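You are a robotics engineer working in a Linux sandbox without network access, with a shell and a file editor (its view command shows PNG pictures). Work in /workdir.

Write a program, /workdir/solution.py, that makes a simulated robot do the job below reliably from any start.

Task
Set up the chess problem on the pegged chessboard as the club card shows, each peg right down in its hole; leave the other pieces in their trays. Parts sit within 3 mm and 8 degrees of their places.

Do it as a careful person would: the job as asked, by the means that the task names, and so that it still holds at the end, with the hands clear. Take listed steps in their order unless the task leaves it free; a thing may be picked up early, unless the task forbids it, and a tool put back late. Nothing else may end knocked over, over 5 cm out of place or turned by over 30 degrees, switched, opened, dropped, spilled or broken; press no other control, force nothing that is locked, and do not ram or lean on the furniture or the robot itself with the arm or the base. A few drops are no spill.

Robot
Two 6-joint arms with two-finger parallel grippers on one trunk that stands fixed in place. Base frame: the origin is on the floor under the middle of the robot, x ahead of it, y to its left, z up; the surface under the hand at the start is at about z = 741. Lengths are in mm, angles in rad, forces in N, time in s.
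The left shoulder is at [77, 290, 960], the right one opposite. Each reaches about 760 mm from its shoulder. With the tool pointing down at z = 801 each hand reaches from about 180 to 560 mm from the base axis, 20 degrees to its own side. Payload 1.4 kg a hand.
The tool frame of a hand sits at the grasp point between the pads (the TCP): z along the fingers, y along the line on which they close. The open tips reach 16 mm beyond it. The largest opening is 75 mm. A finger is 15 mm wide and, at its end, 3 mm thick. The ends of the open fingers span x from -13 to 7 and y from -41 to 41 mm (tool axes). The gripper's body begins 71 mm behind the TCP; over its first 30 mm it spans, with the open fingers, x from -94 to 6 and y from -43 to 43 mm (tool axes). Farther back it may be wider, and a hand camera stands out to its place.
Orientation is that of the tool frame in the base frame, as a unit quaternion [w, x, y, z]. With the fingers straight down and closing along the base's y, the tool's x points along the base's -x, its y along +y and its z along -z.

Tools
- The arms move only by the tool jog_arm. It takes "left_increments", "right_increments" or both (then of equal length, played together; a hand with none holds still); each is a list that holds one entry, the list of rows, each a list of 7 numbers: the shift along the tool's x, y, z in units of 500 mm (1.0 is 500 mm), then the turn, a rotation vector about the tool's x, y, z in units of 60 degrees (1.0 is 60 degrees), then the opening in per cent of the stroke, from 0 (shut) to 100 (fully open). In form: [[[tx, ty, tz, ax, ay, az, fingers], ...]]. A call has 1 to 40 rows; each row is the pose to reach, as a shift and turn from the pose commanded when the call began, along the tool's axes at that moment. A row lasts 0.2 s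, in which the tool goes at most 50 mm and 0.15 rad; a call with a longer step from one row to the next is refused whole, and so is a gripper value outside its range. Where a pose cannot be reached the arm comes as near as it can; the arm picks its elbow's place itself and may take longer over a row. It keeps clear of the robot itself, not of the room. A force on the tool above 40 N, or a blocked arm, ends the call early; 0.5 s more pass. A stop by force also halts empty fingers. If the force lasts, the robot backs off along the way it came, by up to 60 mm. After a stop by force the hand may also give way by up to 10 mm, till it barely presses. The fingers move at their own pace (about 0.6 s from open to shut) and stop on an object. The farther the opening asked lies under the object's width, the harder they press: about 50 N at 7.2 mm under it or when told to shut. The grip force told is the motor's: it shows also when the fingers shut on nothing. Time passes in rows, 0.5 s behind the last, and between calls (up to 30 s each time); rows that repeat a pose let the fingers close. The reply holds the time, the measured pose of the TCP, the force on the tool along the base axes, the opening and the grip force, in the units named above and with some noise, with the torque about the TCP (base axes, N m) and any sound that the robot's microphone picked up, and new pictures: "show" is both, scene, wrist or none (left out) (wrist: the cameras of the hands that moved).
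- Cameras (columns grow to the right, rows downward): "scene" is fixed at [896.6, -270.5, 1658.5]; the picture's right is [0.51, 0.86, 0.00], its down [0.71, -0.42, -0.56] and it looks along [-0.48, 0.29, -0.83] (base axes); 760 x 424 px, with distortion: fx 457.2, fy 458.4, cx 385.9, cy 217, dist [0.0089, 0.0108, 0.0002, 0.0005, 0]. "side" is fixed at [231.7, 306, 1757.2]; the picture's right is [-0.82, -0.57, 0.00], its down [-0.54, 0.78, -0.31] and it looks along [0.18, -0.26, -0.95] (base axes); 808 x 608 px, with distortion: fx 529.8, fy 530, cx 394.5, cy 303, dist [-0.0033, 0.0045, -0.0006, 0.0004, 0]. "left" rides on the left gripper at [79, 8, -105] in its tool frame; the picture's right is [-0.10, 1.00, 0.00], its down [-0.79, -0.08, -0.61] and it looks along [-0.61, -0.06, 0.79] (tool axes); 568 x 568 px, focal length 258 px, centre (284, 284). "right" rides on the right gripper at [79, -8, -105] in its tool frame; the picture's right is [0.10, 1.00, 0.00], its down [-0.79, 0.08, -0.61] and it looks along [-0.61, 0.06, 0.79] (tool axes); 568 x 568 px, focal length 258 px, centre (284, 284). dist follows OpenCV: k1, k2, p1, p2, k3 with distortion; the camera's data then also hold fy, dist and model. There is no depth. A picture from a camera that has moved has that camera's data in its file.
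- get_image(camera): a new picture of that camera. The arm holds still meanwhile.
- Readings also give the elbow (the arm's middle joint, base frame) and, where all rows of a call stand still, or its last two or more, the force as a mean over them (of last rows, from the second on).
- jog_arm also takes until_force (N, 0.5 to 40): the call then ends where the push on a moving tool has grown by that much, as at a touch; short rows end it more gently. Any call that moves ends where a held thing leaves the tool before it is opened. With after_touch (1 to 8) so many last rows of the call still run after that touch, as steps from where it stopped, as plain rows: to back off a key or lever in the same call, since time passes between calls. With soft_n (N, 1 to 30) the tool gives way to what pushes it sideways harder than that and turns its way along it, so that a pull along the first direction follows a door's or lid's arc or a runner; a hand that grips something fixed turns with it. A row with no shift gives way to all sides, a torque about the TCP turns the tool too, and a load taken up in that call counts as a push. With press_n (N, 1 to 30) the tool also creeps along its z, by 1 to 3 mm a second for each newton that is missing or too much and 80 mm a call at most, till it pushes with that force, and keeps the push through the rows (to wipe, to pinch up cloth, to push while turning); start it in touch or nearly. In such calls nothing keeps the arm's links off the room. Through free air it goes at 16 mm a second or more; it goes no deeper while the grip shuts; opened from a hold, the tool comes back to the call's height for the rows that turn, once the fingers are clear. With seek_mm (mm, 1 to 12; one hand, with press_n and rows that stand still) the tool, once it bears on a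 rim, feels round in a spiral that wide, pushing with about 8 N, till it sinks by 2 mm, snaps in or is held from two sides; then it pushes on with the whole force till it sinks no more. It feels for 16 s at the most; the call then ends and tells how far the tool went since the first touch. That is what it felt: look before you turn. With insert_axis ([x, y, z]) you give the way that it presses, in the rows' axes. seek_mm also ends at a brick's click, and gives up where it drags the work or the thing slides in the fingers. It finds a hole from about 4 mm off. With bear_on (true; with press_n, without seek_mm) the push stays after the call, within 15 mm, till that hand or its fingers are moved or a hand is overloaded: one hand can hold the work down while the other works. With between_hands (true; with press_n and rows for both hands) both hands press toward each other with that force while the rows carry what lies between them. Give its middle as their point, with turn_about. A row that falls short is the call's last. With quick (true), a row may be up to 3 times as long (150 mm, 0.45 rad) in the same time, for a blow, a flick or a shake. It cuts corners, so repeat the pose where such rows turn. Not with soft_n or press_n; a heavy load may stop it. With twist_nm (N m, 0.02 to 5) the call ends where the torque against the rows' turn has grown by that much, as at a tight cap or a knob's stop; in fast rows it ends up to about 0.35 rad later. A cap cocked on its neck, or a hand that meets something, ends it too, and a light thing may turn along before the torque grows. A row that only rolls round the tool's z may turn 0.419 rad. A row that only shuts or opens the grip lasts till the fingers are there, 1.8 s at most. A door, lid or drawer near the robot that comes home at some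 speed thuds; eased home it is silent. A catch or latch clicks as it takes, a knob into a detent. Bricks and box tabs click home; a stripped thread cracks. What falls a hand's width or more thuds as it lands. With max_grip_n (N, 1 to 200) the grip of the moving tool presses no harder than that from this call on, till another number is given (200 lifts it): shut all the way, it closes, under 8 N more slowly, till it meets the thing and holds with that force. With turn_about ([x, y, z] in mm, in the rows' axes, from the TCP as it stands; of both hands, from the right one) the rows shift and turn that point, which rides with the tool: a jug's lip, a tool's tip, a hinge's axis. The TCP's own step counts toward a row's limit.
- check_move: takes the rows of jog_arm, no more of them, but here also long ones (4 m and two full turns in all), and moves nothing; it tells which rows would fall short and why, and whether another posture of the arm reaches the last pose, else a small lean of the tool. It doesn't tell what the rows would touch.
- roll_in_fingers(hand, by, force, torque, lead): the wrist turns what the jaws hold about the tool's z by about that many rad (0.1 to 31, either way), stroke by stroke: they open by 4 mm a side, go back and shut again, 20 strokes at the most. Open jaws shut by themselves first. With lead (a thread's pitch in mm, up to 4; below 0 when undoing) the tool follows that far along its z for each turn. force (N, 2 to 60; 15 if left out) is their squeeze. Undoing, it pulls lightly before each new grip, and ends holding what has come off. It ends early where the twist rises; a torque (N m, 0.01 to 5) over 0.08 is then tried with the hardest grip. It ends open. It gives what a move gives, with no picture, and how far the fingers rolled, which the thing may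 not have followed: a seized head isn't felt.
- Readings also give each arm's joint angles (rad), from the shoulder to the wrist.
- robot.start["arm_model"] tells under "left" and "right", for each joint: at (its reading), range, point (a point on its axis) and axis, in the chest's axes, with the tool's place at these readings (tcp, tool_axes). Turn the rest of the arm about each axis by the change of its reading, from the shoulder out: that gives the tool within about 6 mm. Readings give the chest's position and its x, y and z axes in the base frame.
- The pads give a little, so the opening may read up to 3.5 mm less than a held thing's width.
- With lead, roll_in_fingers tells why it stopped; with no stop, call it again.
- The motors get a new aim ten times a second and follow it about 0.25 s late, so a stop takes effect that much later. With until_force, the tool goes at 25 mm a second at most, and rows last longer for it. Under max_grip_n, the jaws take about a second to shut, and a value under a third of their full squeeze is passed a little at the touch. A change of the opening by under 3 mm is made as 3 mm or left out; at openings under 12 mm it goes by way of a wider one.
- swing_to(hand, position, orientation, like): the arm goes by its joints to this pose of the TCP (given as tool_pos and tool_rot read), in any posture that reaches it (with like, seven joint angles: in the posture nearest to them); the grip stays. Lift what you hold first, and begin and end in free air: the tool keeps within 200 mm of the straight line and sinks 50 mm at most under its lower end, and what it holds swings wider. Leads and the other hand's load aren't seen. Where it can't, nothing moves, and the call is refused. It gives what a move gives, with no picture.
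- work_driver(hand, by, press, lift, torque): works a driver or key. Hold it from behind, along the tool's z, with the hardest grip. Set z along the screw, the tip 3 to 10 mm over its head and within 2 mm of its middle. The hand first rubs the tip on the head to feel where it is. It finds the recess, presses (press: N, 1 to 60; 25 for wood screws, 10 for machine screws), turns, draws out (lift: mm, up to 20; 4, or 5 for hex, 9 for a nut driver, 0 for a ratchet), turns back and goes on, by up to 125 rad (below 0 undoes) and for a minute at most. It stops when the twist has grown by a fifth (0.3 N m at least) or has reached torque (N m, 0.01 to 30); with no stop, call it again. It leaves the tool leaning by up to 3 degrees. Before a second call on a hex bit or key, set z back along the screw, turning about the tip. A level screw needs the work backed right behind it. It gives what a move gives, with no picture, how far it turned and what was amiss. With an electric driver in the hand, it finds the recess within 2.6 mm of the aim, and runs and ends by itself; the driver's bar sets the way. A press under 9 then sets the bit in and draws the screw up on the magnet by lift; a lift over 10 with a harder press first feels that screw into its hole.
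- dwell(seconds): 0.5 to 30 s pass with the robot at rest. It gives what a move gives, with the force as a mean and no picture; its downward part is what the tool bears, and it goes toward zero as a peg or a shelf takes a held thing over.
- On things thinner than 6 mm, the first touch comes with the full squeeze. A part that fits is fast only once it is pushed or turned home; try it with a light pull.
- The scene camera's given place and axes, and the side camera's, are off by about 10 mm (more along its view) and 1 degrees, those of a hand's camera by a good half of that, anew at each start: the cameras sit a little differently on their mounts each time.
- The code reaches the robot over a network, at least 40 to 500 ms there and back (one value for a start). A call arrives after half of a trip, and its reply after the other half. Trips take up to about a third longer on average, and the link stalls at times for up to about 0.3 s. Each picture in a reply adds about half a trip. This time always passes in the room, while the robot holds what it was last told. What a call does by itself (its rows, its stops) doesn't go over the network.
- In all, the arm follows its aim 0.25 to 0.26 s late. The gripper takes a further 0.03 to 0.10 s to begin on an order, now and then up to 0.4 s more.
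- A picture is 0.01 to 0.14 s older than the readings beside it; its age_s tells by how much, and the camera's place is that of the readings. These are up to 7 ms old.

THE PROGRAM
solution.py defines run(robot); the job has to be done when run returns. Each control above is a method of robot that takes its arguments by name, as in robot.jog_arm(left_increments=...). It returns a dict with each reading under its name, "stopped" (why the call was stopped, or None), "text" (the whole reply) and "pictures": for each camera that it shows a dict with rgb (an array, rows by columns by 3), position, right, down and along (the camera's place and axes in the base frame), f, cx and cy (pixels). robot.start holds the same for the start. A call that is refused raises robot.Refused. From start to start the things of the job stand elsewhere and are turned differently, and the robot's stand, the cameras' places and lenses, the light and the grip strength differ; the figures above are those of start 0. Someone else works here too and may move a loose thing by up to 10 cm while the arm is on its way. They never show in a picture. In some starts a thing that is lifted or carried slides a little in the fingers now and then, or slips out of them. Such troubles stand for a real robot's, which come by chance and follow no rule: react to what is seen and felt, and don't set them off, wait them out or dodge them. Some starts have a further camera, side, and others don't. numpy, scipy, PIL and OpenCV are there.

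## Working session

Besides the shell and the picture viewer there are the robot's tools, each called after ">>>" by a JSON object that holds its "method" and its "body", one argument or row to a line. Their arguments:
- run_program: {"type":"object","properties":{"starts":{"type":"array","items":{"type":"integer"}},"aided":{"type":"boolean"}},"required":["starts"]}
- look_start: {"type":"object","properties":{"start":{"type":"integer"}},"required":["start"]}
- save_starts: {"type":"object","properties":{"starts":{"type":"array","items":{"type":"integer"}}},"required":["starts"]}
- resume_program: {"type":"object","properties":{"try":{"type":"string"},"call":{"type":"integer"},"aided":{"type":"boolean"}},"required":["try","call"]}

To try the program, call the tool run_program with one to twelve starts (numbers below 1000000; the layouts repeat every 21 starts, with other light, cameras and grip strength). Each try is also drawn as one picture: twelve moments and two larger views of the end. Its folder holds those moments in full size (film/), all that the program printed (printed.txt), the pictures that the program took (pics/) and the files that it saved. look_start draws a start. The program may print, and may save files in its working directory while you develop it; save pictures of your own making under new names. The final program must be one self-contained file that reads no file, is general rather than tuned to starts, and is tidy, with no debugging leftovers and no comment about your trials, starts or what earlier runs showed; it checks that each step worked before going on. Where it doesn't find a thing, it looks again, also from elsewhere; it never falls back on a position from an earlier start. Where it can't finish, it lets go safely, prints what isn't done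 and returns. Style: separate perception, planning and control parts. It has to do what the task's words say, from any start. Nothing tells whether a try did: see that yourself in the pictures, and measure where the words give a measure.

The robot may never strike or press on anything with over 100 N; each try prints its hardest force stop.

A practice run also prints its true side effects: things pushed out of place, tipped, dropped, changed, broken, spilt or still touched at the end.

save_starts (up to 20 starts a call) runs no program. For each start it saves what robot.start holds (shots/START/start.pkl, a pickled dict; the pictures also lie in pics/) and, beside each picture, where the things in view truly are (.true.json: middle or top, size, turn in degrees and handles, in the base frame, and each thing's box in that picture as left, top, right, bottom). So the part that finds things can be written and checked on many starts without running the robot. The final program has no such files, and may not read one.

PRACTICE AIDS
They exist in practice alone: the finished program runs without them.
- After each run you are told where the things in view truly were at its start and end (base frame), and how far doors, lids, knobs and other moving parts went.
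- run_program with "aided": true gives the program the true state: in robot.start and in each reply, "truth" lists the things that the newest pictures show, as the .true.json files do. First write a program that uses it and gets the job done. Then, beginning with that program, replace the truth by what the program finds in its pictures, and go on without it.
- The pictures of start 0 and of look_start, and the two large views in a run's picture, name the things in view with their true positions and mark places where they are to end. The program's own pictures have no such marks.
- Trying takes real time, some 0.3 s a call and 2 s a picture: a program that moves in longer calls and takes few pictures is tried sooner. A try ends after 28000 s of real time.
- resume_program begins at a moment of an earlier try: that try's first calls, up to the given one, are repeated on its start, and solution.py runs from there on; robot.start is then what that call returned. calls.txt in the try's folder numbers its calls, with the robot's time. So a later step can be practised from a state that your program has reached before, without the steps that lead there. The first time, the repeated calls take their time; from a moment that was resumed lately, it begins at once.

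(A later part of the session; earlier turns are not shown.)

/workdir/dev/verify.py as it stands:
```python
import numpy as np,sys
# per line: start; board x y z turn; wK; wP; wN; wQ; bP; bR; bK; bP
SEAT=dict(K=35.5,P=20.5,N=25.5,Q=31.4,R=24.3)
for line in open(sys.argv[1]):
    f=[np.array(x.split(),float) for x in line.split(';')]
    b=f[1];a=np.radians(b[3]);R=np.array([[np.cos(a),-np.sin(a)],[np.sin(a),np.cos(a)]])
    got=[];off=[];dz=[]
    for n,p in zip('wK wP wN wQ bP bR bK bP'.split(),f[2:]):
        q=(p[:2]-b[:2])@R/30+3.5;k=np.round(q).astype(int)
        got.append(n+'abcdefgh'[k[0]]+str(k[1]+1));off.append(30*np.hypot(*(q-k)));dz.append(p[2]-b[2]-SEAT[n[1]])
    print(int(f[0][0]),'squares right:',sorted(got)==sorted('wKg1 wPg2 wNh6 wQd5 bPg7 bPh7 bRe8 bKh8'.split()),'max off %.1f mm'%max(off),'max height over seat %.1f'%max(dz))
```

View /workdir/runs/032_start228/film.png

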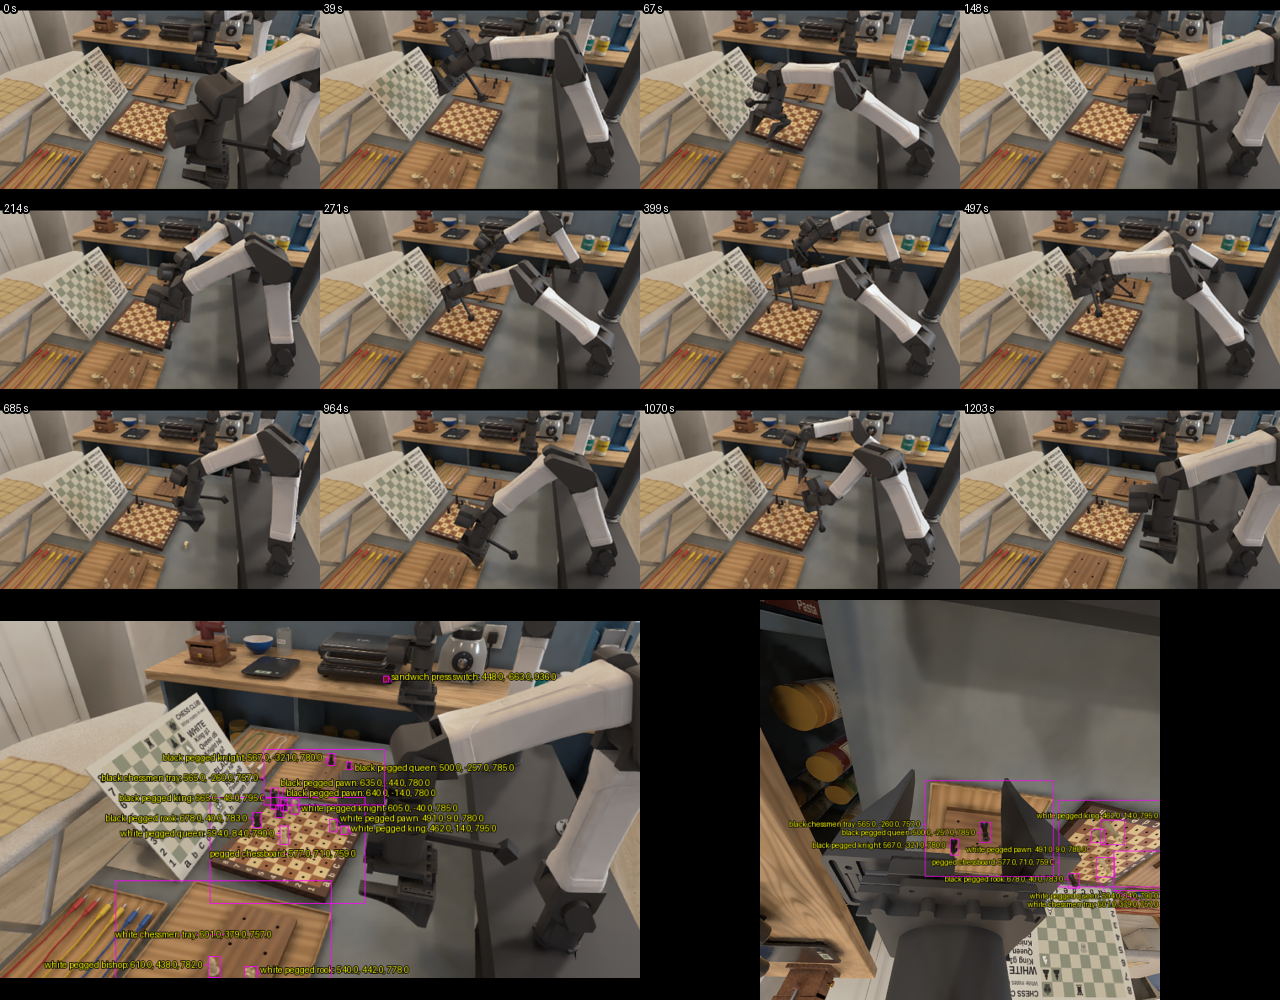

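>>> {"method": "run_program", "body": {
  "starts": [347,348,349,350,351,352,353,354,355,356,60217,777013]
}}

```text
start 347: the program ran to its end; ended at 1009 s after 590 calls; force stops 0; side effects: none; picture: runs/033_start347/film.png
truly, at the start (base frame, mm): pegged chessboard middle [541.0, 151.0, 755.0], turned -94.0 degrees; white pegged king middle [396.0, 526.0, 760.0], turned -60.0 degrees; white pegged pawn middle [402.0, 480.0, 768.0], turned 80.0 degrees; white pegged knight middle [638.0, 421.0, 756.0], turned 157.0 degrees; white pegged queen middle [538.0, 410.0, 781.0], turned -87.0 degrees; black pegged pawn middle [436.0, -98.0, 768.0], turned -127.0 degrees; black pegged rook middle [490.0, -281.0, 758.0], turned -160.0 degrees; black pegged king middle [551.0, -32.0, 758.0], turned -114.0 degrees; black pegged pawn middle [557.0, -282.0, 768.0], turned 158.0 degrees; empty can middle [22.0, -564.0, 961.0], turned -177.0 degrees; black pegged queen middle [504.0, -174.0, 781.0], turned -87.0 degrees; empty can middle [-63.0, -569.0, 961.0], turned -177.0 degrees; white chessmen tray middle [530.0, 469.0, 752.0], turned -87.0 degrees; black pegged knight middle [577.0, -229.0, 775.0], turned -87.0 degrees; white pegged rook middle [461.0, 525.0, 774.0], turned -87.0 degrees; cookery book middle [218.0, -621.0, 606.0], turned -177.0 degrees
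truly, at the end (base frame, mm): pegged chessboard middle [541.0, 151.0, 755.0], turned -94.0 degrees; white pegged king middle [431.0, 84.0, 790.0], turned 104.0 degrees; white pegged pawn middle [460.0, 82.0, 775.0], turned 17.0 degrees; white pegged knight middle [578.0, 43.0, 780.0], turned 106.0 degrees; white pegged queen middle [556.0, 165.0, 786.0], turned -105.0 degrees; black pegged pawn middle [608.0, 41.0, 775.0], turned -94.0 degrees; black pegged rook middle [644.0, 130.0, 779.0], turned 11.0 degrees; black pegged king middle [638.0, 40.0, 790.0], turned -3.0 degrees; black pegged pawn middle [610.0, 72.0, 775.0], turned 148.0 degrees; white pegged rook middle [461.0, 525.0, 774.0], turned -87.0 degrees; black pegged queen middle [504.0, -174.0, 781.0], turned -87.0 degrees; sandwich press switch middle [499.0, -584.0, 932.0], turned to -7.0 degrees (shut -7.0, open 7.0); white chessmen tray middle [530.0, 469.0, 752.0], turned -87.0 degrees; black pegged knight middle [577.0, -229.0, 775.0], turned -87.0 degrees; white pegged bishop middle [531.0, 529.0, 777.0], turned -87.0 degrees; empty can middle [22.0, -564.0, 961.0], turned -177.0 degrees
truly, parts that move: sandwich press switch turns from -7 (shut) to 7 (open) degrees: -7 at the start, -7 to -7 on the way, -7 at the end
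The problem is set up.

start 348: the program ran to its end; ended at 1537 s after 709 calls; force stops 0; side effects: none; picture: runs/033_start348/film.png
truly, at the start (base frame, mm): pegged chessboard middle [561.0, 154.0, 755.0], turned -79.0 degrees; white pegged king middle [441.0, 609.0, 758.0], turned -165.0 degrees; white pegged pawn middle [407.0, 480.0, 757.0], turned 96.0 degrees; white pegged knight middle [612.0, 417.0, 757.0], turned -133.0 degrees; white pegged queen middle [605.0, 506.0, 758.0], turned 101.0 degrees; black pegged pawn middle [488.0, -65.0, 769.0], turned -5.0 degrees; black pegged rook middle [554.0, -284.0, 761.0], turned 176.0 degrees; black pegged king middle [701.0, -191.0, 758.0], turned 148.0 degrees; black pegged pawn middle [586.0, -335.0, 752.0], turned 28.0 degrees; white pegged rook middle [465.0, 532.0, 774.0], turned -83.0 degrees; sandwich press switch middle [566.0, -572.0, 932.0], turned to -7.0 degrees (shut -7.0, open 7.0); white pegged bishop middle [534.0, 541.0, 778.0], turned -83.0 degrees; white chessmen tray middle [536.0, 480.0, 753.0], turned -83.0 degrees; black pegged queen middle [547.0, -163.0, 781.0], turned -83.0 degrees; cookery book middle [259.0, -625.0, 611.0], turned -173.0 degrees; cookery book middle [288.0, -626.0, 606.0], turned -173.0 degrees
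truly, at the end (base frame, mm): pegged chessboard middle [561.0, 154.0, 755.0], turned -79.0 degrees; white pegged king middle [473.0, 60.0, 791.0], turned 12.0 degrees; white pegged pawn middle [501.0, 66.0, 776.0], turned -116.0 degrees; white pegged knight middle [625.0, 60.0, 781.0], turned 78.0 degrees; white pegged queen middle [573.0, 172.0, 786.0], turned 31.0 degrees; black pegged pawn middle [655.0, 65.0, 776.0], turned 28.0 degrees; black pegged rook middle [667.0, 159.0, 779.0], turned -160.0 degrees; black pegged king middle [685.0, 72.0, 791.0], turned -66.0 degrees; black pegged pawn middle [649.0, 95.0, 776.0], turned 4.0 degrees; white pegged rook middle [465.0, 532.0, 774.0], turned -83.0 degrees; white chessmen tray middle [536.0, 480.0, 753.0], turned -83.0 degrees; black pegged queen middle [547.0, -163.0, 781.0], turned -83.0 degrees; white pegged bishop middle [534.0, 541.0, 778.0], turned -83.0 degrees; sandwich press switch middle [566.0, -572.0, 932.0], turned to -7.0 degrees (shut -7.0, open 7.0); black pegged knight middle [624.0, -214.0, 776.0], turned -83.0 degrees; black chessmen tray middle [612.0, -155.0, 753.0], turned -83.0 degrees
truly, parts that move: sandwich press switch turns from -7 (shut) to 7 (open) degrees: -7 at the start, -7 to -7 on the way, -7 at the end
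Looking again, as things round the black king aren't where they were.
The problem is set up.

start 349: the program ran to its end; ended at 1244 s after 667 calls; force stops 0; side effects: none; picture: runs/033_start349/film.png
truly, at the start (base frame, mm): pegged chessboard middle [563.0, -57.0, 753.0], turned -102.0 degrees; white pegged king middle [465.0, 182.0, 756.0], turned -133.0 degrees; white pegged pawn middle [471.0, 270.0, 755.0], turned 70.0 degrees; white pegged knight middle [558.0, 140.0, 754.0], turned -72.0 degrees; white pegged queen middle [694.0, 179.0, 756.0], turned -25.0 degrees; black pegged pawn middle [447.0, -500.0, 766.0], turned -23.0 degrees; black pegged rook middle [409.0, -477.0, 758.0], turned -74.0 degrees; black pegged king middle [630.0, -448.0, 755.0], turned 21.0 degrees; black pegged pawn middle [539.0, -507.0, 766.0], turned 137.0 degrees; white pegged rook middle [538.0, 313.0, 772.0], turned -94.0 degrees; black pegged queen middle [486.0, -385.0, 779.0], turned -94.0 degrees; white pegged bishop middle [608.0, 308.0, 775.0], turned -94.0 degrees; chess clock middle [116.0, 705.0, 754.0], turned 176.0 degrees; white chessmen tray middle [599.0, 248.0, 750.0], turned -94.0 degrees; black chessmen tray middle [551.0, -390.0, 750.0], turned -94.0 degrees; black pegged knight middle [552.0, -450.0, 773.0], turned -94.0 degrees
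truly, at the end (base frame, mm): pegged chessboard middle [563.0, -57.0, 753.0], turned -102.0 degrees; white pegged king middle [444.0, -108.0, 788.0], turned 35.0 degrees; white pegged pawn middle [474.0, -114.0, 773.0], turned -91.0 degrees; white pegged knight middle [584.0, -170.0, 778.0], turned 104.0 degrees; white pegged queen middle [581.0, -46.0, 784.0], turned -25.0 degrees; black pegged pawn middle [620.0, -147.0, 773.0], turned -9.0 degrees; black pegged rook middle [663.0, -94.0, 777.0], turned 93.0 degrees; black pegged king middle [643.0, -182.0, 788.0], turned 87.0 degrees; black pegged pawn middle [613.0, -176.0, 773.0], turned 149.0 degrees; black pegged queen middle [486.0, -385.0, 779.0], turned -94.0 degrees; white pegged rook middle [538.0, 313.0, 772.0], turned -94.0 degrees; white pegged bishop middle [608.0, 308.0, 775.0], turned -94.0 degrees; black chessmen tray middle [551.0, -390.0, 750.0], turned -94.0 degrees; white chessmen tray middle [599.0, 249.0, 750.0], turned -94.0 degrees; black pegged knight middle [552.0, -450.0, 773.0], turned -94.0 degrees; chess clock middle [116.0, 705.0, 754.0], turned 176.0 degrees
truly, parts that move: sandwich press switch turns from -7 (shut) to 7 (open) degrees: -7 at the start, -7 to -7 on the way, -7 at the end
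The problem is set up.

start 350: the program ran to its end; ended at 1051 s after 633 calls; force stops 0; side effects: none; picture: runs/033_start350/film.png
truly, at the start (base frame, mm): pegged chessboard middle [559.0, 34.0, 743.0], turned -86.0 degrees; white pegged king middle [455.0, 357.0, 774.0], turned -85.0 degrees; white pegged pawn middle [404.0, 351.0, 757.0], turned 171.0 degrees; white pegged knight middle [602.0, 344.0, 745.0], turned 154.0 degrees; white pegged queen middle [607.0, 420.0, 746.0], turned 113.0 degrees; black pegged pawn middle [503.0, -221.0, 759.0], turned -85.0 degrees; black pegged rook middle [513.0, -340.0, 762.0], turned -85.0 degrees; black pegged king middle [556.0, -412.0, 747.0], turned -109.0 degrees; black pegged pawn middle [519.0, -401.0, 757.0], turned 7.0 degrees; white pegged rook middle [450.0, 417.0, 762.0], turned -85.0 degrees; white chessmen tray middle [519.0, 363.0, 741.0], turned -85.0 degrees; empty can middle [35.0, -681.0, 950.0], turned -175.0 degrees; sandwich press switch middle [512.0, -691.0, 920.0], turned to -7.0 degrees (shut -7.0, open 7.0); white pegged bishop middle [519.0, 423.0, 766.0], turned -85.0 degrees; black pegged queen middle [508.0, -281.0, 769.0], turned -85.0 degrees; empty can middle [-50.0, -688.0, 950.0], turned -175.0 degrees
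truly, at the end (base frame, mm): pegged chessboard middle [559.0, 34.0, 743.0], turned -86.0 degrees; white pegged king middle [460.0, -47.0, 779.0], turned -137.0 degrees; white pegged pawn middle [490.0, -45.0, 764.0], turned 121.0 degrees; white pegged knight middle [611.0, -67.0, 769.0], turned 127.0 degrees; white pegged queen middle [573.0, 50.0, 774.0], turned 41.0 degrees; black pegged pawn middle [641.0, -65.0, 764.0], turned -60.0 degrees; black pegged rook middle [665.0, 27.0, 767.0], turned -109.0 degrees; black pegged king middle [671.0, -63.0, 779.0], turned -130.0 degrees; black pegged pawn middle [639.0, -35.0, 764.0], turned 30.0 degrees; white pegged rook middle [450.0, 417.0, 762.0], turned -85.0 degrees; white chessmen tray middle [519.0, 363.0, 741.0], turned -85.0 degrees; white pegged bishop middle [519.0, 423.0, 766.0], turned -85.0 degrees; black pegged queen middle [508.0, -281.0, 769.0], turned -85.0 degrees; black pegged knight middle [583.0, -335.0, 764.0], turned -85.0 degrees; black chessmen tray middle [573.0, -275.0, 741.0], turned -85.0 degrees; empty can middle [35.0, -681.0, 950.0], turned -175.0 degrees
truly, parts that move: sandwich press switch turns from -7 (shut) to 7 (open) degrees: -7 at the start, -7 to -7 on the way, -7 at the end
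Looking again, as things round the black rook aren't where they were.
The problem is set up.

start 351: the program ran to its end; ended at 1271 s after 707 calls; force stops 0; side effects: none; picture: runs/033_start351/film.png
truly, at the start (base frame, mm): pegged chessboard middle [541.0, 74.0, 760.0], turned -92.0 degrees; white pegged king middle [393.0, 416.0, 766.0], turned 72.0 degrees; white pegged pawn middle [390.0, 336.0, 763.0], turned 75.0 degrees; white pegged knight middle [573.0, 473.0, 762.0], turned -119.0 degrees; white pegged queen middle [475.0, 272.0, 765.0], turned -11.0 degrees; black pegged pawn middle [459.0, -135.0, 774.0], turned -141.0 degrees; black pegged rook middle [451.0, -343.0, 764.0], turned 90.0 degrees; black pegged king middle [532.0, -382.0, 764.0], turned 6.0 degrees; black pegged pawn middle [547.0, -129.0, 765.0], turned -173.0 degrees; black pegged queen middle [499.0, -246.0, 786.0], turned -86.0 degrees; black chessmen tray middle [563.0, -241.0, 758.0], turned -86.0 degrees; black pegged knight middle [573.0, -300.0, 781.0], turned -86.0 degrees; white pegged rook middle [448.0, 452.0, 779.0], turned -86.0 degrees; white chessmen tray middle [517.0, 397.0, 758.0], turned -86.0 degrees; white pegged bishop middle [517.0, 458.0, 783.0], turned -86.0 degrees
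truly, at the end (base frame, mm): pegged chessboard middle [541.0, 74.0, 760.0], turned -92.0 degrees; white pegged king middle [434.0, 2.0, 796.0], turned 6.0 degrees; white pegged pawn middle [464.0, 2.0, 781.0], turned -81.0 degrees; white pegged knight middle [583.0, -32.0, 786.0], turned 66.0 degrees; white pegged queen middle [556.0, 88.0, 792.0], turned 3.0 degrees; black pegged pawn middle [613.0, -34.0, 781.0], turned -165.0 degrees; black pegged rook middle [646.0, 55.0, 785.0], turned 109.0 degrees; black pegged king middle [642.0, -34.0, 796.0], turned -1.0 degrees; black pegged pawn middle [613.0, -3.0, 781.0], turned 156.0 degrees; white pegged rook middle [448.0, 452.0, 779.0], turned -86.0 degrees; black pegged queen middle [498.0, -246.0, 786.0], turned -86.0 degrees; white chessmen tray middle [517.0, 397.0, 758.0], turned -86.0 degrees; black pegged knight middle [573.0, -301.0, 781.0], turned -86.0 degrees; white pegged bishop middle [517.0, 458.0, 783.0], turned -86.0 degrees; black chessmen tray middle [563.0, -241.0, 758.0], turned -86.0 degrees; sandwich press switch middle [498.0, -656.0, 937.0], turned to -7.0 degrees (shut -7.0, open 7.0)
truly, parts that move: sandwich press switch turns from -7 (shut) to 7 (open) degrees: -7 at the start, -7 to -7 on the way, -7 at the end
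Looking again, as the right arm stopped short (stopped in row 5 (right hand): the held thing left the tool; the commanded pose is now the measured one).
The problem is set up.

start 352: the program ran to its end; ended at 1241 s after 615 calls; force stops 0; side effects: none; picture: runs/033_start352/film.png
truly, at the start (base frame, mm): pegged chessboard middle [574.0, 77.0, 747.0], turned -89.0 degrees; white pegged king middle [406.0, 473.0, 749.0], turned -47.0 degrees; white pegged pawn middle [435.0, 370.0, 760.0], turned 69.0 degrees; white pegged knight middle [605.0, 356.0, 748.0], turned 29.0 degrees; white pegged queen middle [521.0, 278.0, 749.0], turned -104.0 degrees; black pegged pawn middle [430.0, -344.0, 760.0], turned -36.0 degrees; black pegged rook middle [465.0, -153.0, 750.0], turned 87.0 degrees; black pegged king middle [532.0, -153.0, 749.0], turned -89.0 degrees; black pegged pawn middle [563.0, -435.0, 744.0], turned 1.0 degrees; white pegged rook middle [471.0, 443.0, 766.0], turned -87.0 degrees; white pegged bishop middle [541.0, 446.0, 769.0], turned -87.0 degrees; empty can middle [20.0, -641.0, 953.0], turned -177.0 degrees; sandwich press switch middle [497.0, -667.0, 923.0], turned to -7.0 degrees (shut -7.0, open 7.0); white chessmen tray middle [539.0, 386.0, 744.0], turned -87.0 degrees; black pegged queen middle [506.0, -257.0, 773.0], turned -87.0 degrees; black player clock key middle [59.0, 782.0, 782.0], slid to -0.0 (shut 0.0, open 3.0)
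truly, at the end (base frame, mm): pegged chessboard middle [574.0, 77.0, 747.0], turned -89.0 degrees; white pegged king middle [471.0, 1.0, 782.0], turned -70.0 degrees; white pegged pawn middle [500.0, 1.0, 767.0], turned 26.0 degrees; white pegged knight middle [620.0, -27.0, 772.0], turned 72.0 degrees; white pegged queen middle [589.0, 92.0, 778.0], turned 80.0 degrees; black pegged pawn middle [651.0, -27.0, 767.0], turned -24.0 degrees; black pegged rook middle [680.0, 63.0, 771.0], turned 71.0 degrees; black pegged king middle [681.0, -27.0, 782.0], turned 133.0 degrees; black pegged pawn middle [651.0, 3.0, 767.0], turned 64.0 degrees; white pegged rook middle [471.0, 443.0, 766.0], turned -87.0 degrees; black pegged queen middle [506.0, -257.0, 773.0], turned -87.0 degrees; white chessmen tray middle [539.0, 386.0, 744.0], turned -87.0 degrees; white pegged bishop middle [541.0, 446.0, 769.0], turned -87.0 degrees; black pegged knight middle [579.0, -313.0, 767.0], turned -87.0 degrees; black chessmen tray middle [571.0, -253.0, 744.0], turned -87.0 degrees; sandwich press switch middle [497.0, -667.0, 923.0], turned to -7.0 degrees (shut -7.0, open 7.0)
truly, parts that move: sandwich press switch turns from -7 (shut) to 7 (open) degrees: -7 at the start, -7 to -7 on the way, -7 at the end; black player clock key slides from 0 (shut) to 3 (open) mm: -0 at the start, -0 to -0 on the way, -0 at the end
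The problem is set up.

start 353: the program ran to its end; ended at 1173 s after 587 calls; force stops 0; side effects: none; picture: runs/033_start353/film.png
truly, at the start (base frame, mm): pegged chessboard middle [526.0, 165.0, 750.0], turned -78.0 degrees; white pegged king middle [394.0, 461.0, 752.0], turned -40.0 degrees; white pegged pawn middle [397.0, 530.0, 763.0], turned 134.0 degrees; white pegged knight middle [584.0, 481.0, 751.0], turned 10.0 degrees; white pegged queen middle [566.0, 556.0, 753.0], turned 32.0 degrees; black pegged pawn middle [442.0, -85.0, 763.0], turned -109.0 degrees; black pegged rook middle [463.0, -256.0, 753.0], turned -113.0 degrees; black pegged king middle [625.0, -215.0, 755.0], turned -58.0 degrees; black pegged pawn middle [629.0, -73.0, 763.0], turned -51.0 degrees; white pegged rook middle [447.0, 549.0, 769.0], turned -86.0 degrees; empty can middle [15.0, -543.0, 956.0], turned -176.0 degrees; black pegged queen middle [495.0, -149.0, 776.0], turned -86.0 degrees; white pegged bishop middle [517.0, 554.0, 772.0], turned -86.0 degrees; black pegged knight middle [569.0, -204.0, 770.0], turned -86.0 degrees; white chessmen tray middle [516.0, 494.0, 747.0], turned -86.0 degrees; empty can middle [-69.0, -548.0, 956.0], turned -176.0 degrees
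truly, at the end (base frame, mm): pegged chessboard middle [526.0, 165.0, 750.0], turned -78.0 degrees; white pegged king middle [439.0, 70.0, 786.0], turned 23.0 degrees; white pegged pawn middle [468.0, 77.0, 771.0], turned 66.0 degrees; white pegged knight middle [591.0, 71.0, 775.0], turned 76.0 degrees; white pegged queen middle [538.0, 183.0, 781.0], turned 5.0 degrees; black pegged pawn middle [615.0, 107.0, 771.0], turned -113.0 degrees; black pegged rook middle [632.0, 172.0, 774.0], turned 61.0 degrees; black pegged king middle [650.0, 83.0, 786.0], turned 57.0 degrees; black pegged pawn middle [621.0, 78.0, 771.0], turned -7.0 degrees; white pegged rook middle [447.0, 549.0, 769.0], turned -86.0 degrees; black pegged queen middle [495.0, -149.0, 776.0], turned -86.0 degrees; sandwich press switch middle [493.0, -559.0, 927.0], turned to -7.0 degrees (shut -7.0, open 7.0); white chessmen tray middle [516.0, 494.0, 747.0], turned -86.0 degrees; black pegged knight middle [569.0, -204.0, 770.0], turned -86.0 degrees; white pegged bishop middle [517.0, 554.0, 772.0], turned -86.0 degrees; empty can middle [15.0, -543.0, 956.0], turned -176.0 degrees
truly, parts that move: sandwich press switch turns from -7 (shut) to 7 (open) degrees: -7 at the start, -7 to -7 on the way, -7 at the end
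The problem is set up.

start 354: the program ran to its end; ended at 1368 s after 687 calls; force stops 0; side effects: none; picture: runs/033_start354/film.png
truly, at the start (base frame, mm): pegged chessboard middle [577.0, 71.0, 745.0], turned -99.0 degrees; white pegged king middle [536.0, 382.0, 775.0], turned -93.0 degrees; white pegged pawn middle [467.0, 316.0, 747.0], turned 38.0 degrees; white pegged knight middle [663.0, 410.0, 746.0], turned 94.0 degrees; white pegged queen middle [565.0, 266.0, 748.0], turned -77.0 degrees; black pegged pawn middle [437.0, -361.0, 758.0], turned -88.0 degrees; black pegged rook middle [497.0, -317.0, 764.0], turned -93.0 degrees; black pegged king middle [531.0, -127.0, 750.0], turned -52.0 degrees; black pegged pawn middle [582.0, -372.0, 758.0], turned 38.0 degrees; black pegged queen middle [500.0, -257.0, 771.0], turned -93.0 degrees; black chessmen tray middle [565.0, -260.0, 742.0], turned -93.0 degrees; black pegged knight middle [567.0, -321.0, 765.0], turned -93.0 degrees; white pegged rook middle [540.0, 442.0, 764.0], turned -93.0 degrees; white pegged bishop middle [610.0, 438.0, 767.0], turned -93.0 degrees; white chessmen tray middle [601.0, 379.0, 742.0], turned -93.0 degrees
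truly, at the end (base frame, mm): pegged chessboard middle [577.0, 71.0, 745.0], turned -99.0 degrees; white pegged king middle [462.0, 13.0, 781.0], turned -140.0 degrees; white pegged pawn middle [491.0, 9.0, 766.0], turned -48.0 degrees; white pegged knight middle [605.0, -39.0, 770.0], turned 68.0 degrees; white pegged queen middle [594.0, 84.0, 776.0], turned -55.0 degrees; black pegged pawn middle [639.0, -15.0, 766.0], turned -54.0 degrees; black pegged rook middle [679.0, 40.0, 769.0], turned -105.0 degrees; black pegged king middle [665.0, -49.0, 781.0], turned 49.0 degrees; black pegged pawn middle [635.0, -44.0, 766.0], turned 34.0 degrees; black pegged queen middle [500.0, -257.0, 771.0], turned -93.0 degrees; white pegged rook middle [540.0, 442.0, 764.0], turned -93.0 degrees; black pegged knight middle [567.0, -321.0, 765.0], turned -93.0 degrees; black chessmen tray middle [565.0, -260.0, 742.0], turned -93.0 degrees; sandwich press switch middle [447.0, -663.0, 922.0], turned to -7.0 degrees (shut -7.0, open 7.0); white chessmen tray middle [601.0, 379.0, 742.0], turned -93.0 degrees; white pegged bishop middle [610.0, 438.0, 767.0], turned -93.0 degrees
truly, parts that move: sandwich press switch turns from -7 (shut) to 7 (open) degrees: -7 at the start, -7 to -7 on the way, -7 at the end
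Looking again, as the black rook can't be set in as it is held.
The problem is set up.

start 355: the program ran to its end; ended at 1201 s after 650 calls; force stops 0; side effects: none; picture: runs/033_start355/film.png
truly, at the start (base frame, mm): pegged chessboard middle [585.0, 133.0, 760.0], turned -94.0 degrees; white pegged king middle [468.0, 423.0, 762.0], turned -34.0 degrees; white pegged pawn middle [457.0, 475.0, 762.0], turned 106.0 degrees; white pegged knight middle [669.0, 493.0, 761.0], turned -19.0 degrees; white pegged queen middle [558.0, 341.0, 762.0], turned -73.0 degrees; black pegged pawn middle [494.0, -74.0, 773.0], turned -89.0 degrees; black pegged rook middle [426.0, -311.0, 766.0], turned -4.0 degrees; black pegged king middle [547.0, -293.0, 762.0], turned -103.0 degrees; black pegged pawn middle [535.0, -23.0, 757.0], turned 178.0 degrees; black pegged queen middle [498.0, -189.0, 786.0], turned -92.0 degrees; black chessmen tray middle [563.0, -191.0, 757.0], turned -92.0 degrees; black pegged knight middle [565.0, -252.0, 780.0], turned -92.0 degrees
truly, at the end (base frame, mm): pegged chessboard middle [585.0, 133.0, 760.0], turned -94.0 degrees; white pegged king middle [476.0, 65.0, 795.0], turned 89.0 degrees; white pegged pawn middle [505.0, 64.0, 780.0], turned 167.0 degrees; white pegged knight middle [623.0, 26.0, 785.0], turned 71.0 degrees; white pegged queen middle [601.0, 147.0, 791.0], turned 85.0 degrees; black pegged pawn middle [653.0, 24.0, 780.0], turned -77.0 degrees; black pegged rook middle [689.0, 112.0, 784.0], turned 103.0 degrees; black pegged king middle [683.0, 21.0, 795.0], turned 76.0 degrees; black pegged pawn middle [655.0, 54.0, 780.0], turned 115.0 degrees; sandwich press switch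 middle [452.0, -596.0, 936.0], turned to -7.0 degrees (shut -7.0, open 7.0); black pegged queen middle [498.0, -189.0, 786.0], turned -92.0 degrees; black pegged knight middle [565.0, -252.0, 780.0], turned -92.0 degrees; white pegged rook middle [524.0, 511.0, 779.0], turned -92.0 degrees; black chessmen tray middle [563.0, -191.0, 757.0], turned -92.0 degrees; empty can middle [-21.0, -529.0, 966.0], turned 178.0 degrees; white chessmen tray middle [587.0, 448.0, 757.0], turned -92.0 degrees
truly, parts that move: sandwich press switch turns from -7 (shut) to 7 (open) degrees: -7 at the start, -7 to -7 on the way, -7 at the end
The problem is set up.

start 356: the program ran to its end; ended at 984 s after 519 calls; force stops 0; side effects: none; picture: runs/033_start356/film.png
truly, at the start (base frame, mm): pegged chessboard middle [583.0, -7.0, 751.0], turned -87.0 degrees; white pegged king middle [445.0, 340.0, 754.0], turned 178.0 degrees; white pegged pawn middle [448.0, 246.0, 765.0], turned 138.0 degrees; white pegged knight middle [628.0, 242.0, 753.0], turned 171.0 degrees; white pegged queen middle [541.0, 181.0, 754.0], turned 138.0 degrees; black pegged pawn middle [455.0, -198.0, 765.0], turned -172.0 degrees; black pegged rook middle [501.0, -378.0, 770.0], turned -89.0 degrees; black pegged king middle [656.0, -251.0, 754.0], turned -74.0 degrees; black pegged pawn middle [568.0, -419.0, 765.0], turned -54.0 degrees; black pegged queen middle [501.0, -318.0, 777.0], turned -89.0 degrees; white pegged rook middle [495.0, 382.0, 770.0], turned -89.0 degrees; black chessmen tray middle [566.0, -317.0, 749.0], turned -89.0 degrees; black pegged knight middle [571.0, -377.0, 772.0], turned -89.0 degrees; white pegged bishop middle [565.0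, 383.0, 774.0], turned -89.0 degrees; white chessmen tray middle [560.0, 323.0, 749.0], turned -89.0 degrees
truly, at the end (base frame, mm): pegged chessboard middle [583.0, -7.0, 751.0], turned -87.0 degrees; white pegged king middle [482.0, -87.0, 787.0], turned 44.0 degrees; white pegged pawn middle [511.0, -85.0, 772.0], turned 106.0 degrees; white pegged knight middle [632.0, -110.0, 777.0], turned 113.0 degrees; white pegged queen middle [597.0, 9.0, 782.0], turned 71.0 degrees; black pegged pawn middle [662.0, -108.0, 772.0], turned -167.0 degrees; black pegged rook middle [688.0, -17.0, 775.0], turned -52.0 degrees; black pegged king middle [692.0, -107.0, 787.0], turned 75.0 degrees; black pegged pawn middle [661.0, -79.0, 772.0], turned -42.0 degrees; black pegged queen middle [501.0, -318.0, 777.0], turned -89.0 degrees; white pegged rook middle [495.0, 382.0, 770.0], turned -89.0 degrees; black chessmen tray middle [566.0, -317.0, 749.0], turned -89.0 degrees; black pegged knight middle [571.0, -377.0, 772.0], turned -89.0 degrees; white pegged bishop middle [565.0, 383.0, 774.0], turned -89.0 degrees; white chessmen tray middle [560.0, 323.0, 749.0], turned -89.0 degrees; sandwich press switch middle [474.0, -727.0, 928.0], turned to -7.0 degrees (shut -7.0, open 7.0)
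truly, parts that move: sandwich press switch turns from -7 (shut) to 7 (open) degrees: -7 at the start, -7 to -7 on the way, -7 at the end
The problem is set up.

start 60217: the program ran to its end; ended at 1038 s after 616 calls; force stops 0; side effects: none; picture: runs/033_start60217/film.png
truly, at the start (base frame, mm): pegged chessboard middle [565.0, 89.0, 757.0], turned -84.0 degrees; white pegged king middle [482.0, 389.0, 788.0], turned -85.0 degrees; white pegged pawn middle [436.0, 440.0, 771.0], turned 148.0 degrees; white pegged knight middle [615.0, 326.0, 759.0], turned 39.0 degrees; white pegged queen middle [557.0, 335.0, 783.0], turned -85.0 degrees; black pegged pawn middle [509.0, -136.0, 771.0], turned 110.0 degrees; black pegged rook middle [487.0, -195.0, 760.0], turned 12.0 degrees; black pegged king middle [653.0, -241.0, 759.0], turned 1.0 degrees; black pegged pawn middle [642.0, -351.0, 771.0], turned -28.0 degrees; empty can middle [72.0, -654.0, 964.0], turned -175.0 degrees; white pegged rook middle [476.0, 448.0, 776.0], turned -85.0 degrees; white pegged bishop middle [546.0, 455.0, 780.0], turned -85.0 degrees; empty can middle [-13.0, -662.0, 964.0], turned -175.0 degrees; black player clock key middle [50.0, 770.0, 792.0], slid to -0.0 (shut 0.0, open 3.0); white chessmen tray middle [547.0, 395.0, 755.0], turned -85.0 degrees; black pegged queen middle [541.0, -249.0, 783.0], turned -85.0 degrees
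truly, at the end (base frame, mm): pegged chessboard middle [565.0, 89.0, 757.0], turned -84.0 degrees; white pegged king middle [468.0, 4.0, 793.0], turned -129.0 degrees; white pegged pawn middle [498.0, 7.0, 778.0], turned 90.0 degrees; white pegged knight middle [620.0, -11.0, 783.0], turned 116.0 degrees; white pegged queen middle [578.0, 106.0, 788.0], turned -102.0 degrees; black pegged pawn middle [650.0, -8.0, 778.0], turned 95.0 degrees; black pegged rook middle [671.0, 85.0, 781.0], turned -43.0 degrees; black pegged king middle [680.0, -5.0, 793.0], turned 82.0 degrees; black pegged pawn middle [647.0, 22.0, 778.0], turned -47.0 degrees; white pegged rook middle [476.0, 448.0, 776.0], turned -85.0 degrees; black pegged queen middle [541.0, -249.0, 783.0], turned -85.0 degrees; white chessmen tray middle [547.0, 395.0, 755.0], turned -85.0 degrees; white pegged bishop middle [546.0, 455.0, 780.0], turned -85.0 degrees; black pegged knight middle [617.0, -302.0, 778.0], turned -85.0 degrees; black chessmen tray middle [606.0, -243.0, 755.0], turned -85.0 degrees; empty can middle [72.0, -654.0, 964.0], turned -175.0 degrees
truly, parts that move: black player clock key slides from 0 (shut) to 3 (open) mm: -0 at the start, -0 to -0 on the way, -0 at the end; sandwich press switch turns from -7 (shut) to 7 (open) degrees: -7 at the start, -7 to -7 on the way, -7 at the end
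The problem is set up.

start 777013: the program ran to its end; ended at 1354 s after 641 calls; force stops 0; side effects: none; picture: runs/033_start777013/film.png
truly, at the start (base frame, mm): pegged chessboard middle [563.0, -57.0, 758.0], turned -102.0 degrees; white pegged king middle [465.0, 182.0, 761.0], turned -133.0 degrees; white pegged pawn middle [471.0, 270.0, 761.0], turned 70.0 degrees; white pegged knight middle [558.0, 140.0, 760.0], turned -72.0 degrees; white pegged queen middle [694.0, 179.0, 761.0], turned -25.0 degrees; black pegged pawn middle [447.0, -500.0, 772.0], turned -23.0 degrees; black pegged rook middle [409.0, -477.0, 764.0], turned -74.0 degrees; black pegged king middle [630.0, -448.0, 761.0], turned 21.0 degrees; black pegged pawn middle [539.0, -507.0, 772.0], turned 137.0 degrees; black pegged queen middle [486.0, -385.0, 784.0], turned -94.0 degrees; white pegged rook middle [538.0, 313.0, 777.0], turned -94.0 degrees; black player clock key middle [171.0, 701.0, 793.0], slid to -0.0 (shut 0.0, open 3.0); black chessmen tray middle [551.0, -390.0, 756.0], turned -94.0 degrees; clock reset key middle [116.0, 705.0, 791.0], slid to -0.0 (shut 0.0, open 3.0); white pegged bishop middle [608.0, 308.0, 781.0], turned -94.0 degrees; black pegged knight middle [552.0, -450.0, 779.0], turned -94.0 degrees
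truly, at the end (base frame, mm): pegged chessboard middle [563.0, -57.0, 758.0], turned -102.0 degrees; white pegged king middle [444.0, -108.0, 794.0], turned 78.0 degrees; white pegged pawn middle [474.0, -115.0, 779.0], turned -75.0 degrees; white pegged knight middle [584.0, -170.0, 784.0], turned 101.0 degrees; white pegged queen middle [580.0, -46.0, 790.0], turned -55.0 degrees; black pegged pawn middle [620.0, -147.0, 779.0], turned -8.0 degrees; black pegged rook middle [662.0, -95.0, 783.0], turned 91.0 degrees; black pegged king middle [643.0, -183.0, 794.0], turned 108.0 degrees; black pegged pawn middle [613.0, -177.0, 779.0], turned 153.0 degrees; black pegged queen middle [486.0, -385.0, 784.0], turned -94.0 degrees; white pegged rook middle [538.0, 313.0, 777.0], turned -94.0 degrees; black chessmen tray middle [551.0, -390.0, 756.0], turned -94.0 degrees; white pegged bishop middle [608.0, 308.0, 781.0], turned -94.0 degrees; black pegged knight middle [552.0, -450.0, 779.0], turned -94.0 degrees; white chessmen tray middle [599.0, 248.0, 756.0], turned -94.0 degrees; black player clock key middle [171.0, 701.0, 793.0], slid to -0.0 (shut 0.0, open 3.0)
truly, parts that move: black player clock key slides from 0 (shut) to 3 (open) mm: -0 at the start, -0 to -0 on the way, -0 at the end; clock reset key slides from 0 (shut) to 3 (open) mm: -0 at the start, -0 to -0 on the way, -0 at the end
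The problem is set up.
```

```bash
cd /workdir/dev; cat > e033.txt <<'E'
347;541 151 755 -94;431 84 790;460 82 775;578 43 780;556 165 786;608 41 775;644 130 779;638 40 790;610 72 775
348;561 154 755 -79;473 60 791;501 66 776;625 60 781;573 172 786;655 65 776;667 159 779;685 72 791;649 95 776
349;563 -57 753 -102;444 -108 788;474 -114 773;584 -170 778;581 -46 784;620 -147 773;663 -94 777;643 -182 788;613 -176 773
350;559 34 743 -86;460 -47 779;490 -45 764;611 -67 769;573 50 774;641 -65 764;665 27 767;671 -63 779;639 -35 764
351;541 74 760 -92;434 2 796;464 2 781;583 -32 786;556 88 792;613 -34 781;646 55 785;642 -34 796;613 -3 781
352;574 77 747 -89;471 1 782;500 1 767;620 -27 772;589 92 778;651 -27 767;680 63 771;681 -27 782;651 3 767
353;526 165 750 -78;439 70 786;468 77 771;591 71 775;538 183 781;615 107 771;632 172 774;650 83 786;621 78 771
354;577 71 745 -99;462 13 781;491 9 766;605 -39 770;594 84 776;639 -15 766;679 40 769;665 -49 781;635 -44 766
355;585 133 760 -94;476 65 795;505 64 780;623 26 785;601 147 791;653 24 780;689 112 784;683 21 795;655 54 780
356;583 -7 751 -87;482 -87 787;511 -85 772;632 -110 777;597 9 782;662 -108 772;688 -17 775;692 -107 787;661 -79 772
60217;565 89 757 -84;468 4 793;498 7 778;620 -11 783;578 106 788;650 -8 778;671 85 781;680 -5 793;647 22 778
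777013;563 -57 758 -102;444 -108 794;474 -115 779;584 -170 784;580 -46 790;620 -147 779;662 -95 783;643 -183 794;613 -177 779
E
python verify.py e033.txt; cd ..; cmp solution.py runs/033_start777013/solution.py && echo "solution.py is the tested file"; grep -nE "open\(|pickle|truth|imwrite|imread|import " solution.py; head -20 solution.py; cat runs/03[23]_start*/printed.txt | sort | uniq -c
```

```text
347 squares right: True max off 1.5 mm max height over seat -0.3
348 squares right: True max off 1.4 mm max height over seat 0.5
349 squares right: True max off 1.7 mm max height over seat -0.3
350 squares right: True max off 1.3 mm max height over seat 0.5
351 squares right: True max off 0.9 mm max height over seat 0.7
352 squares right: True max off 1.1 mm max height over seat -0.3
353 squares right: True max off 1.2 mm max height over seat 0.5
354 squares right: True max off 0.7 mm max height over seat 0.5
355 squares right: True max off 1.3 mm max height over seat -0.3
356 squares right: True max off 1.5 mm max height over seat 0.5
60217 squares right: True max off 0.8 mm max height over seat 0.5
777013 squares right: True max off 2.3 mm max height over seat 0.7
solution.py is the tested file
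8:import itertools
9:from dataclasses import dataclass, replace
10:from functools import cached_property, partial
12:import cv2
13:import numpy as np
14:from scipy import ndimage
15:from scipy.linalg import cho_factor, cho_solve
16:from scipy.spatial import ConvexHull
17:from scipy.spatial.distance import cdist
18:from scipy.spatial.transform import Rotation
"""Sets up the chess problem of the club card on the pegged chessboard.

Perception finds the board, the trays, the card's diagram and the pieces in the pictures of the
hand cameras, and tells from the same pictures where each hand truly is. Planning chooses paths,
grips and stops by their risk. Control carries them out and checks each step by sight.
"""

import itertools
from dataclasses import dataclass, replace
from functools import cached_property, partial

import cv2
import numpy as np
from scipy import ndimage
from scipy.linalg import cho_factor, cho_solve
from scipy.spatial import ConvexHull
from scipy.spatial.distance import cdist
from scipy.spatial.transform import Rotation

# ======================================================================================
      1 Looking again, as the black rook can't be set in as it is held.
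      1 Looking again, as the left arm stopped short (stopped in row 4 (left hand): the held thing left the tool; the commanded pose is now the measured one).
      1 Looking again, as the right arm stopped short (stopped in row 5 (right hand): the held thing left the tool; the commanded pose is now the measured one).
      1 Looking again, as the white queen isn't in the fingers.
      1 Looking again, as things round the black king aren't where they were.
      1 Looking again, as things round the black rook aren't where they were.
      2 Looking again, as things round the white queen aren't where they were.
     24 The problem is set up.
```

View /workdir/runs/033_start351/film.png

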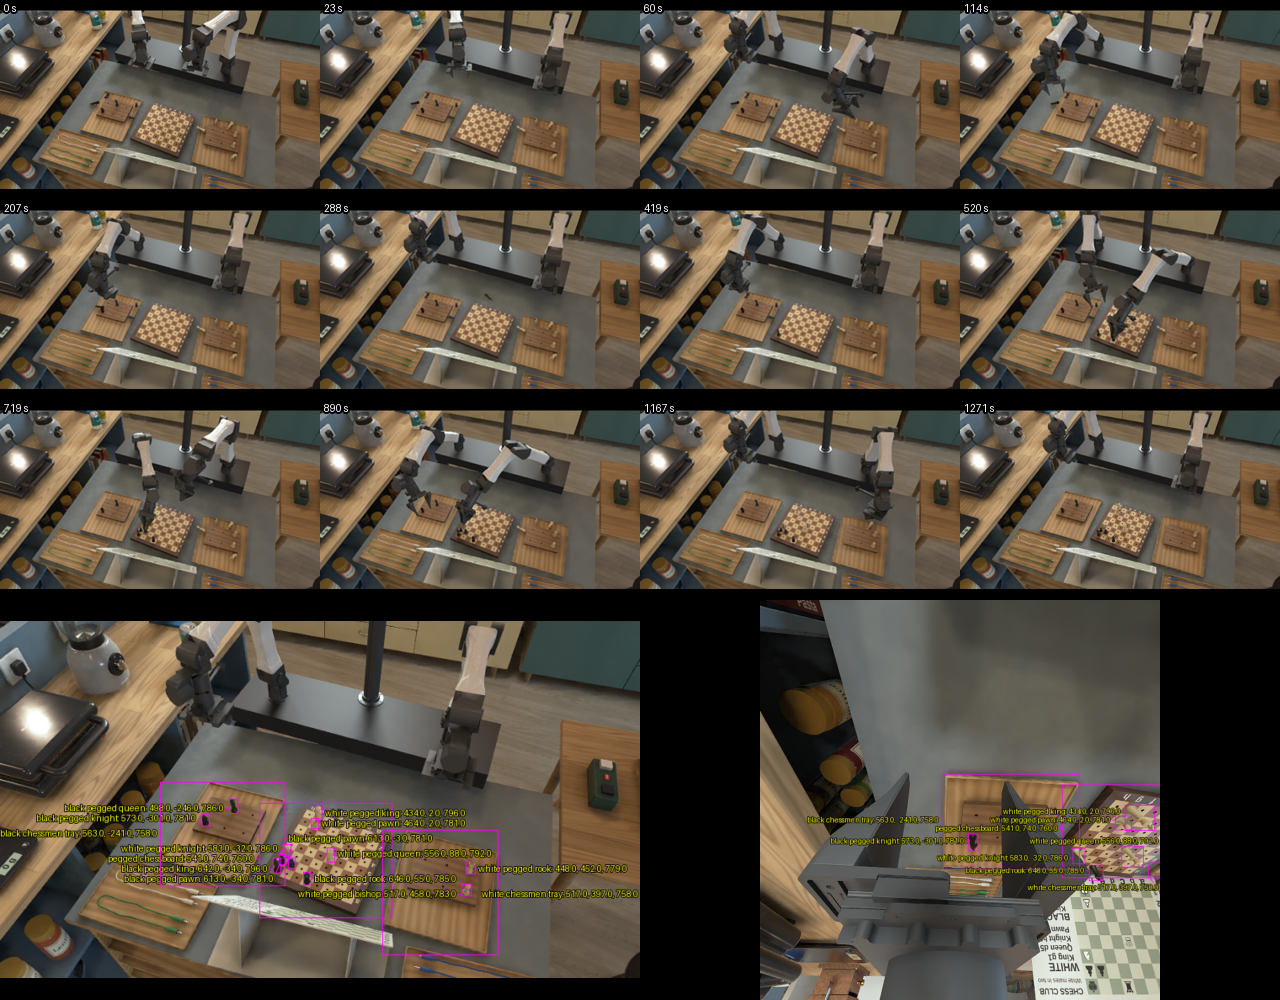

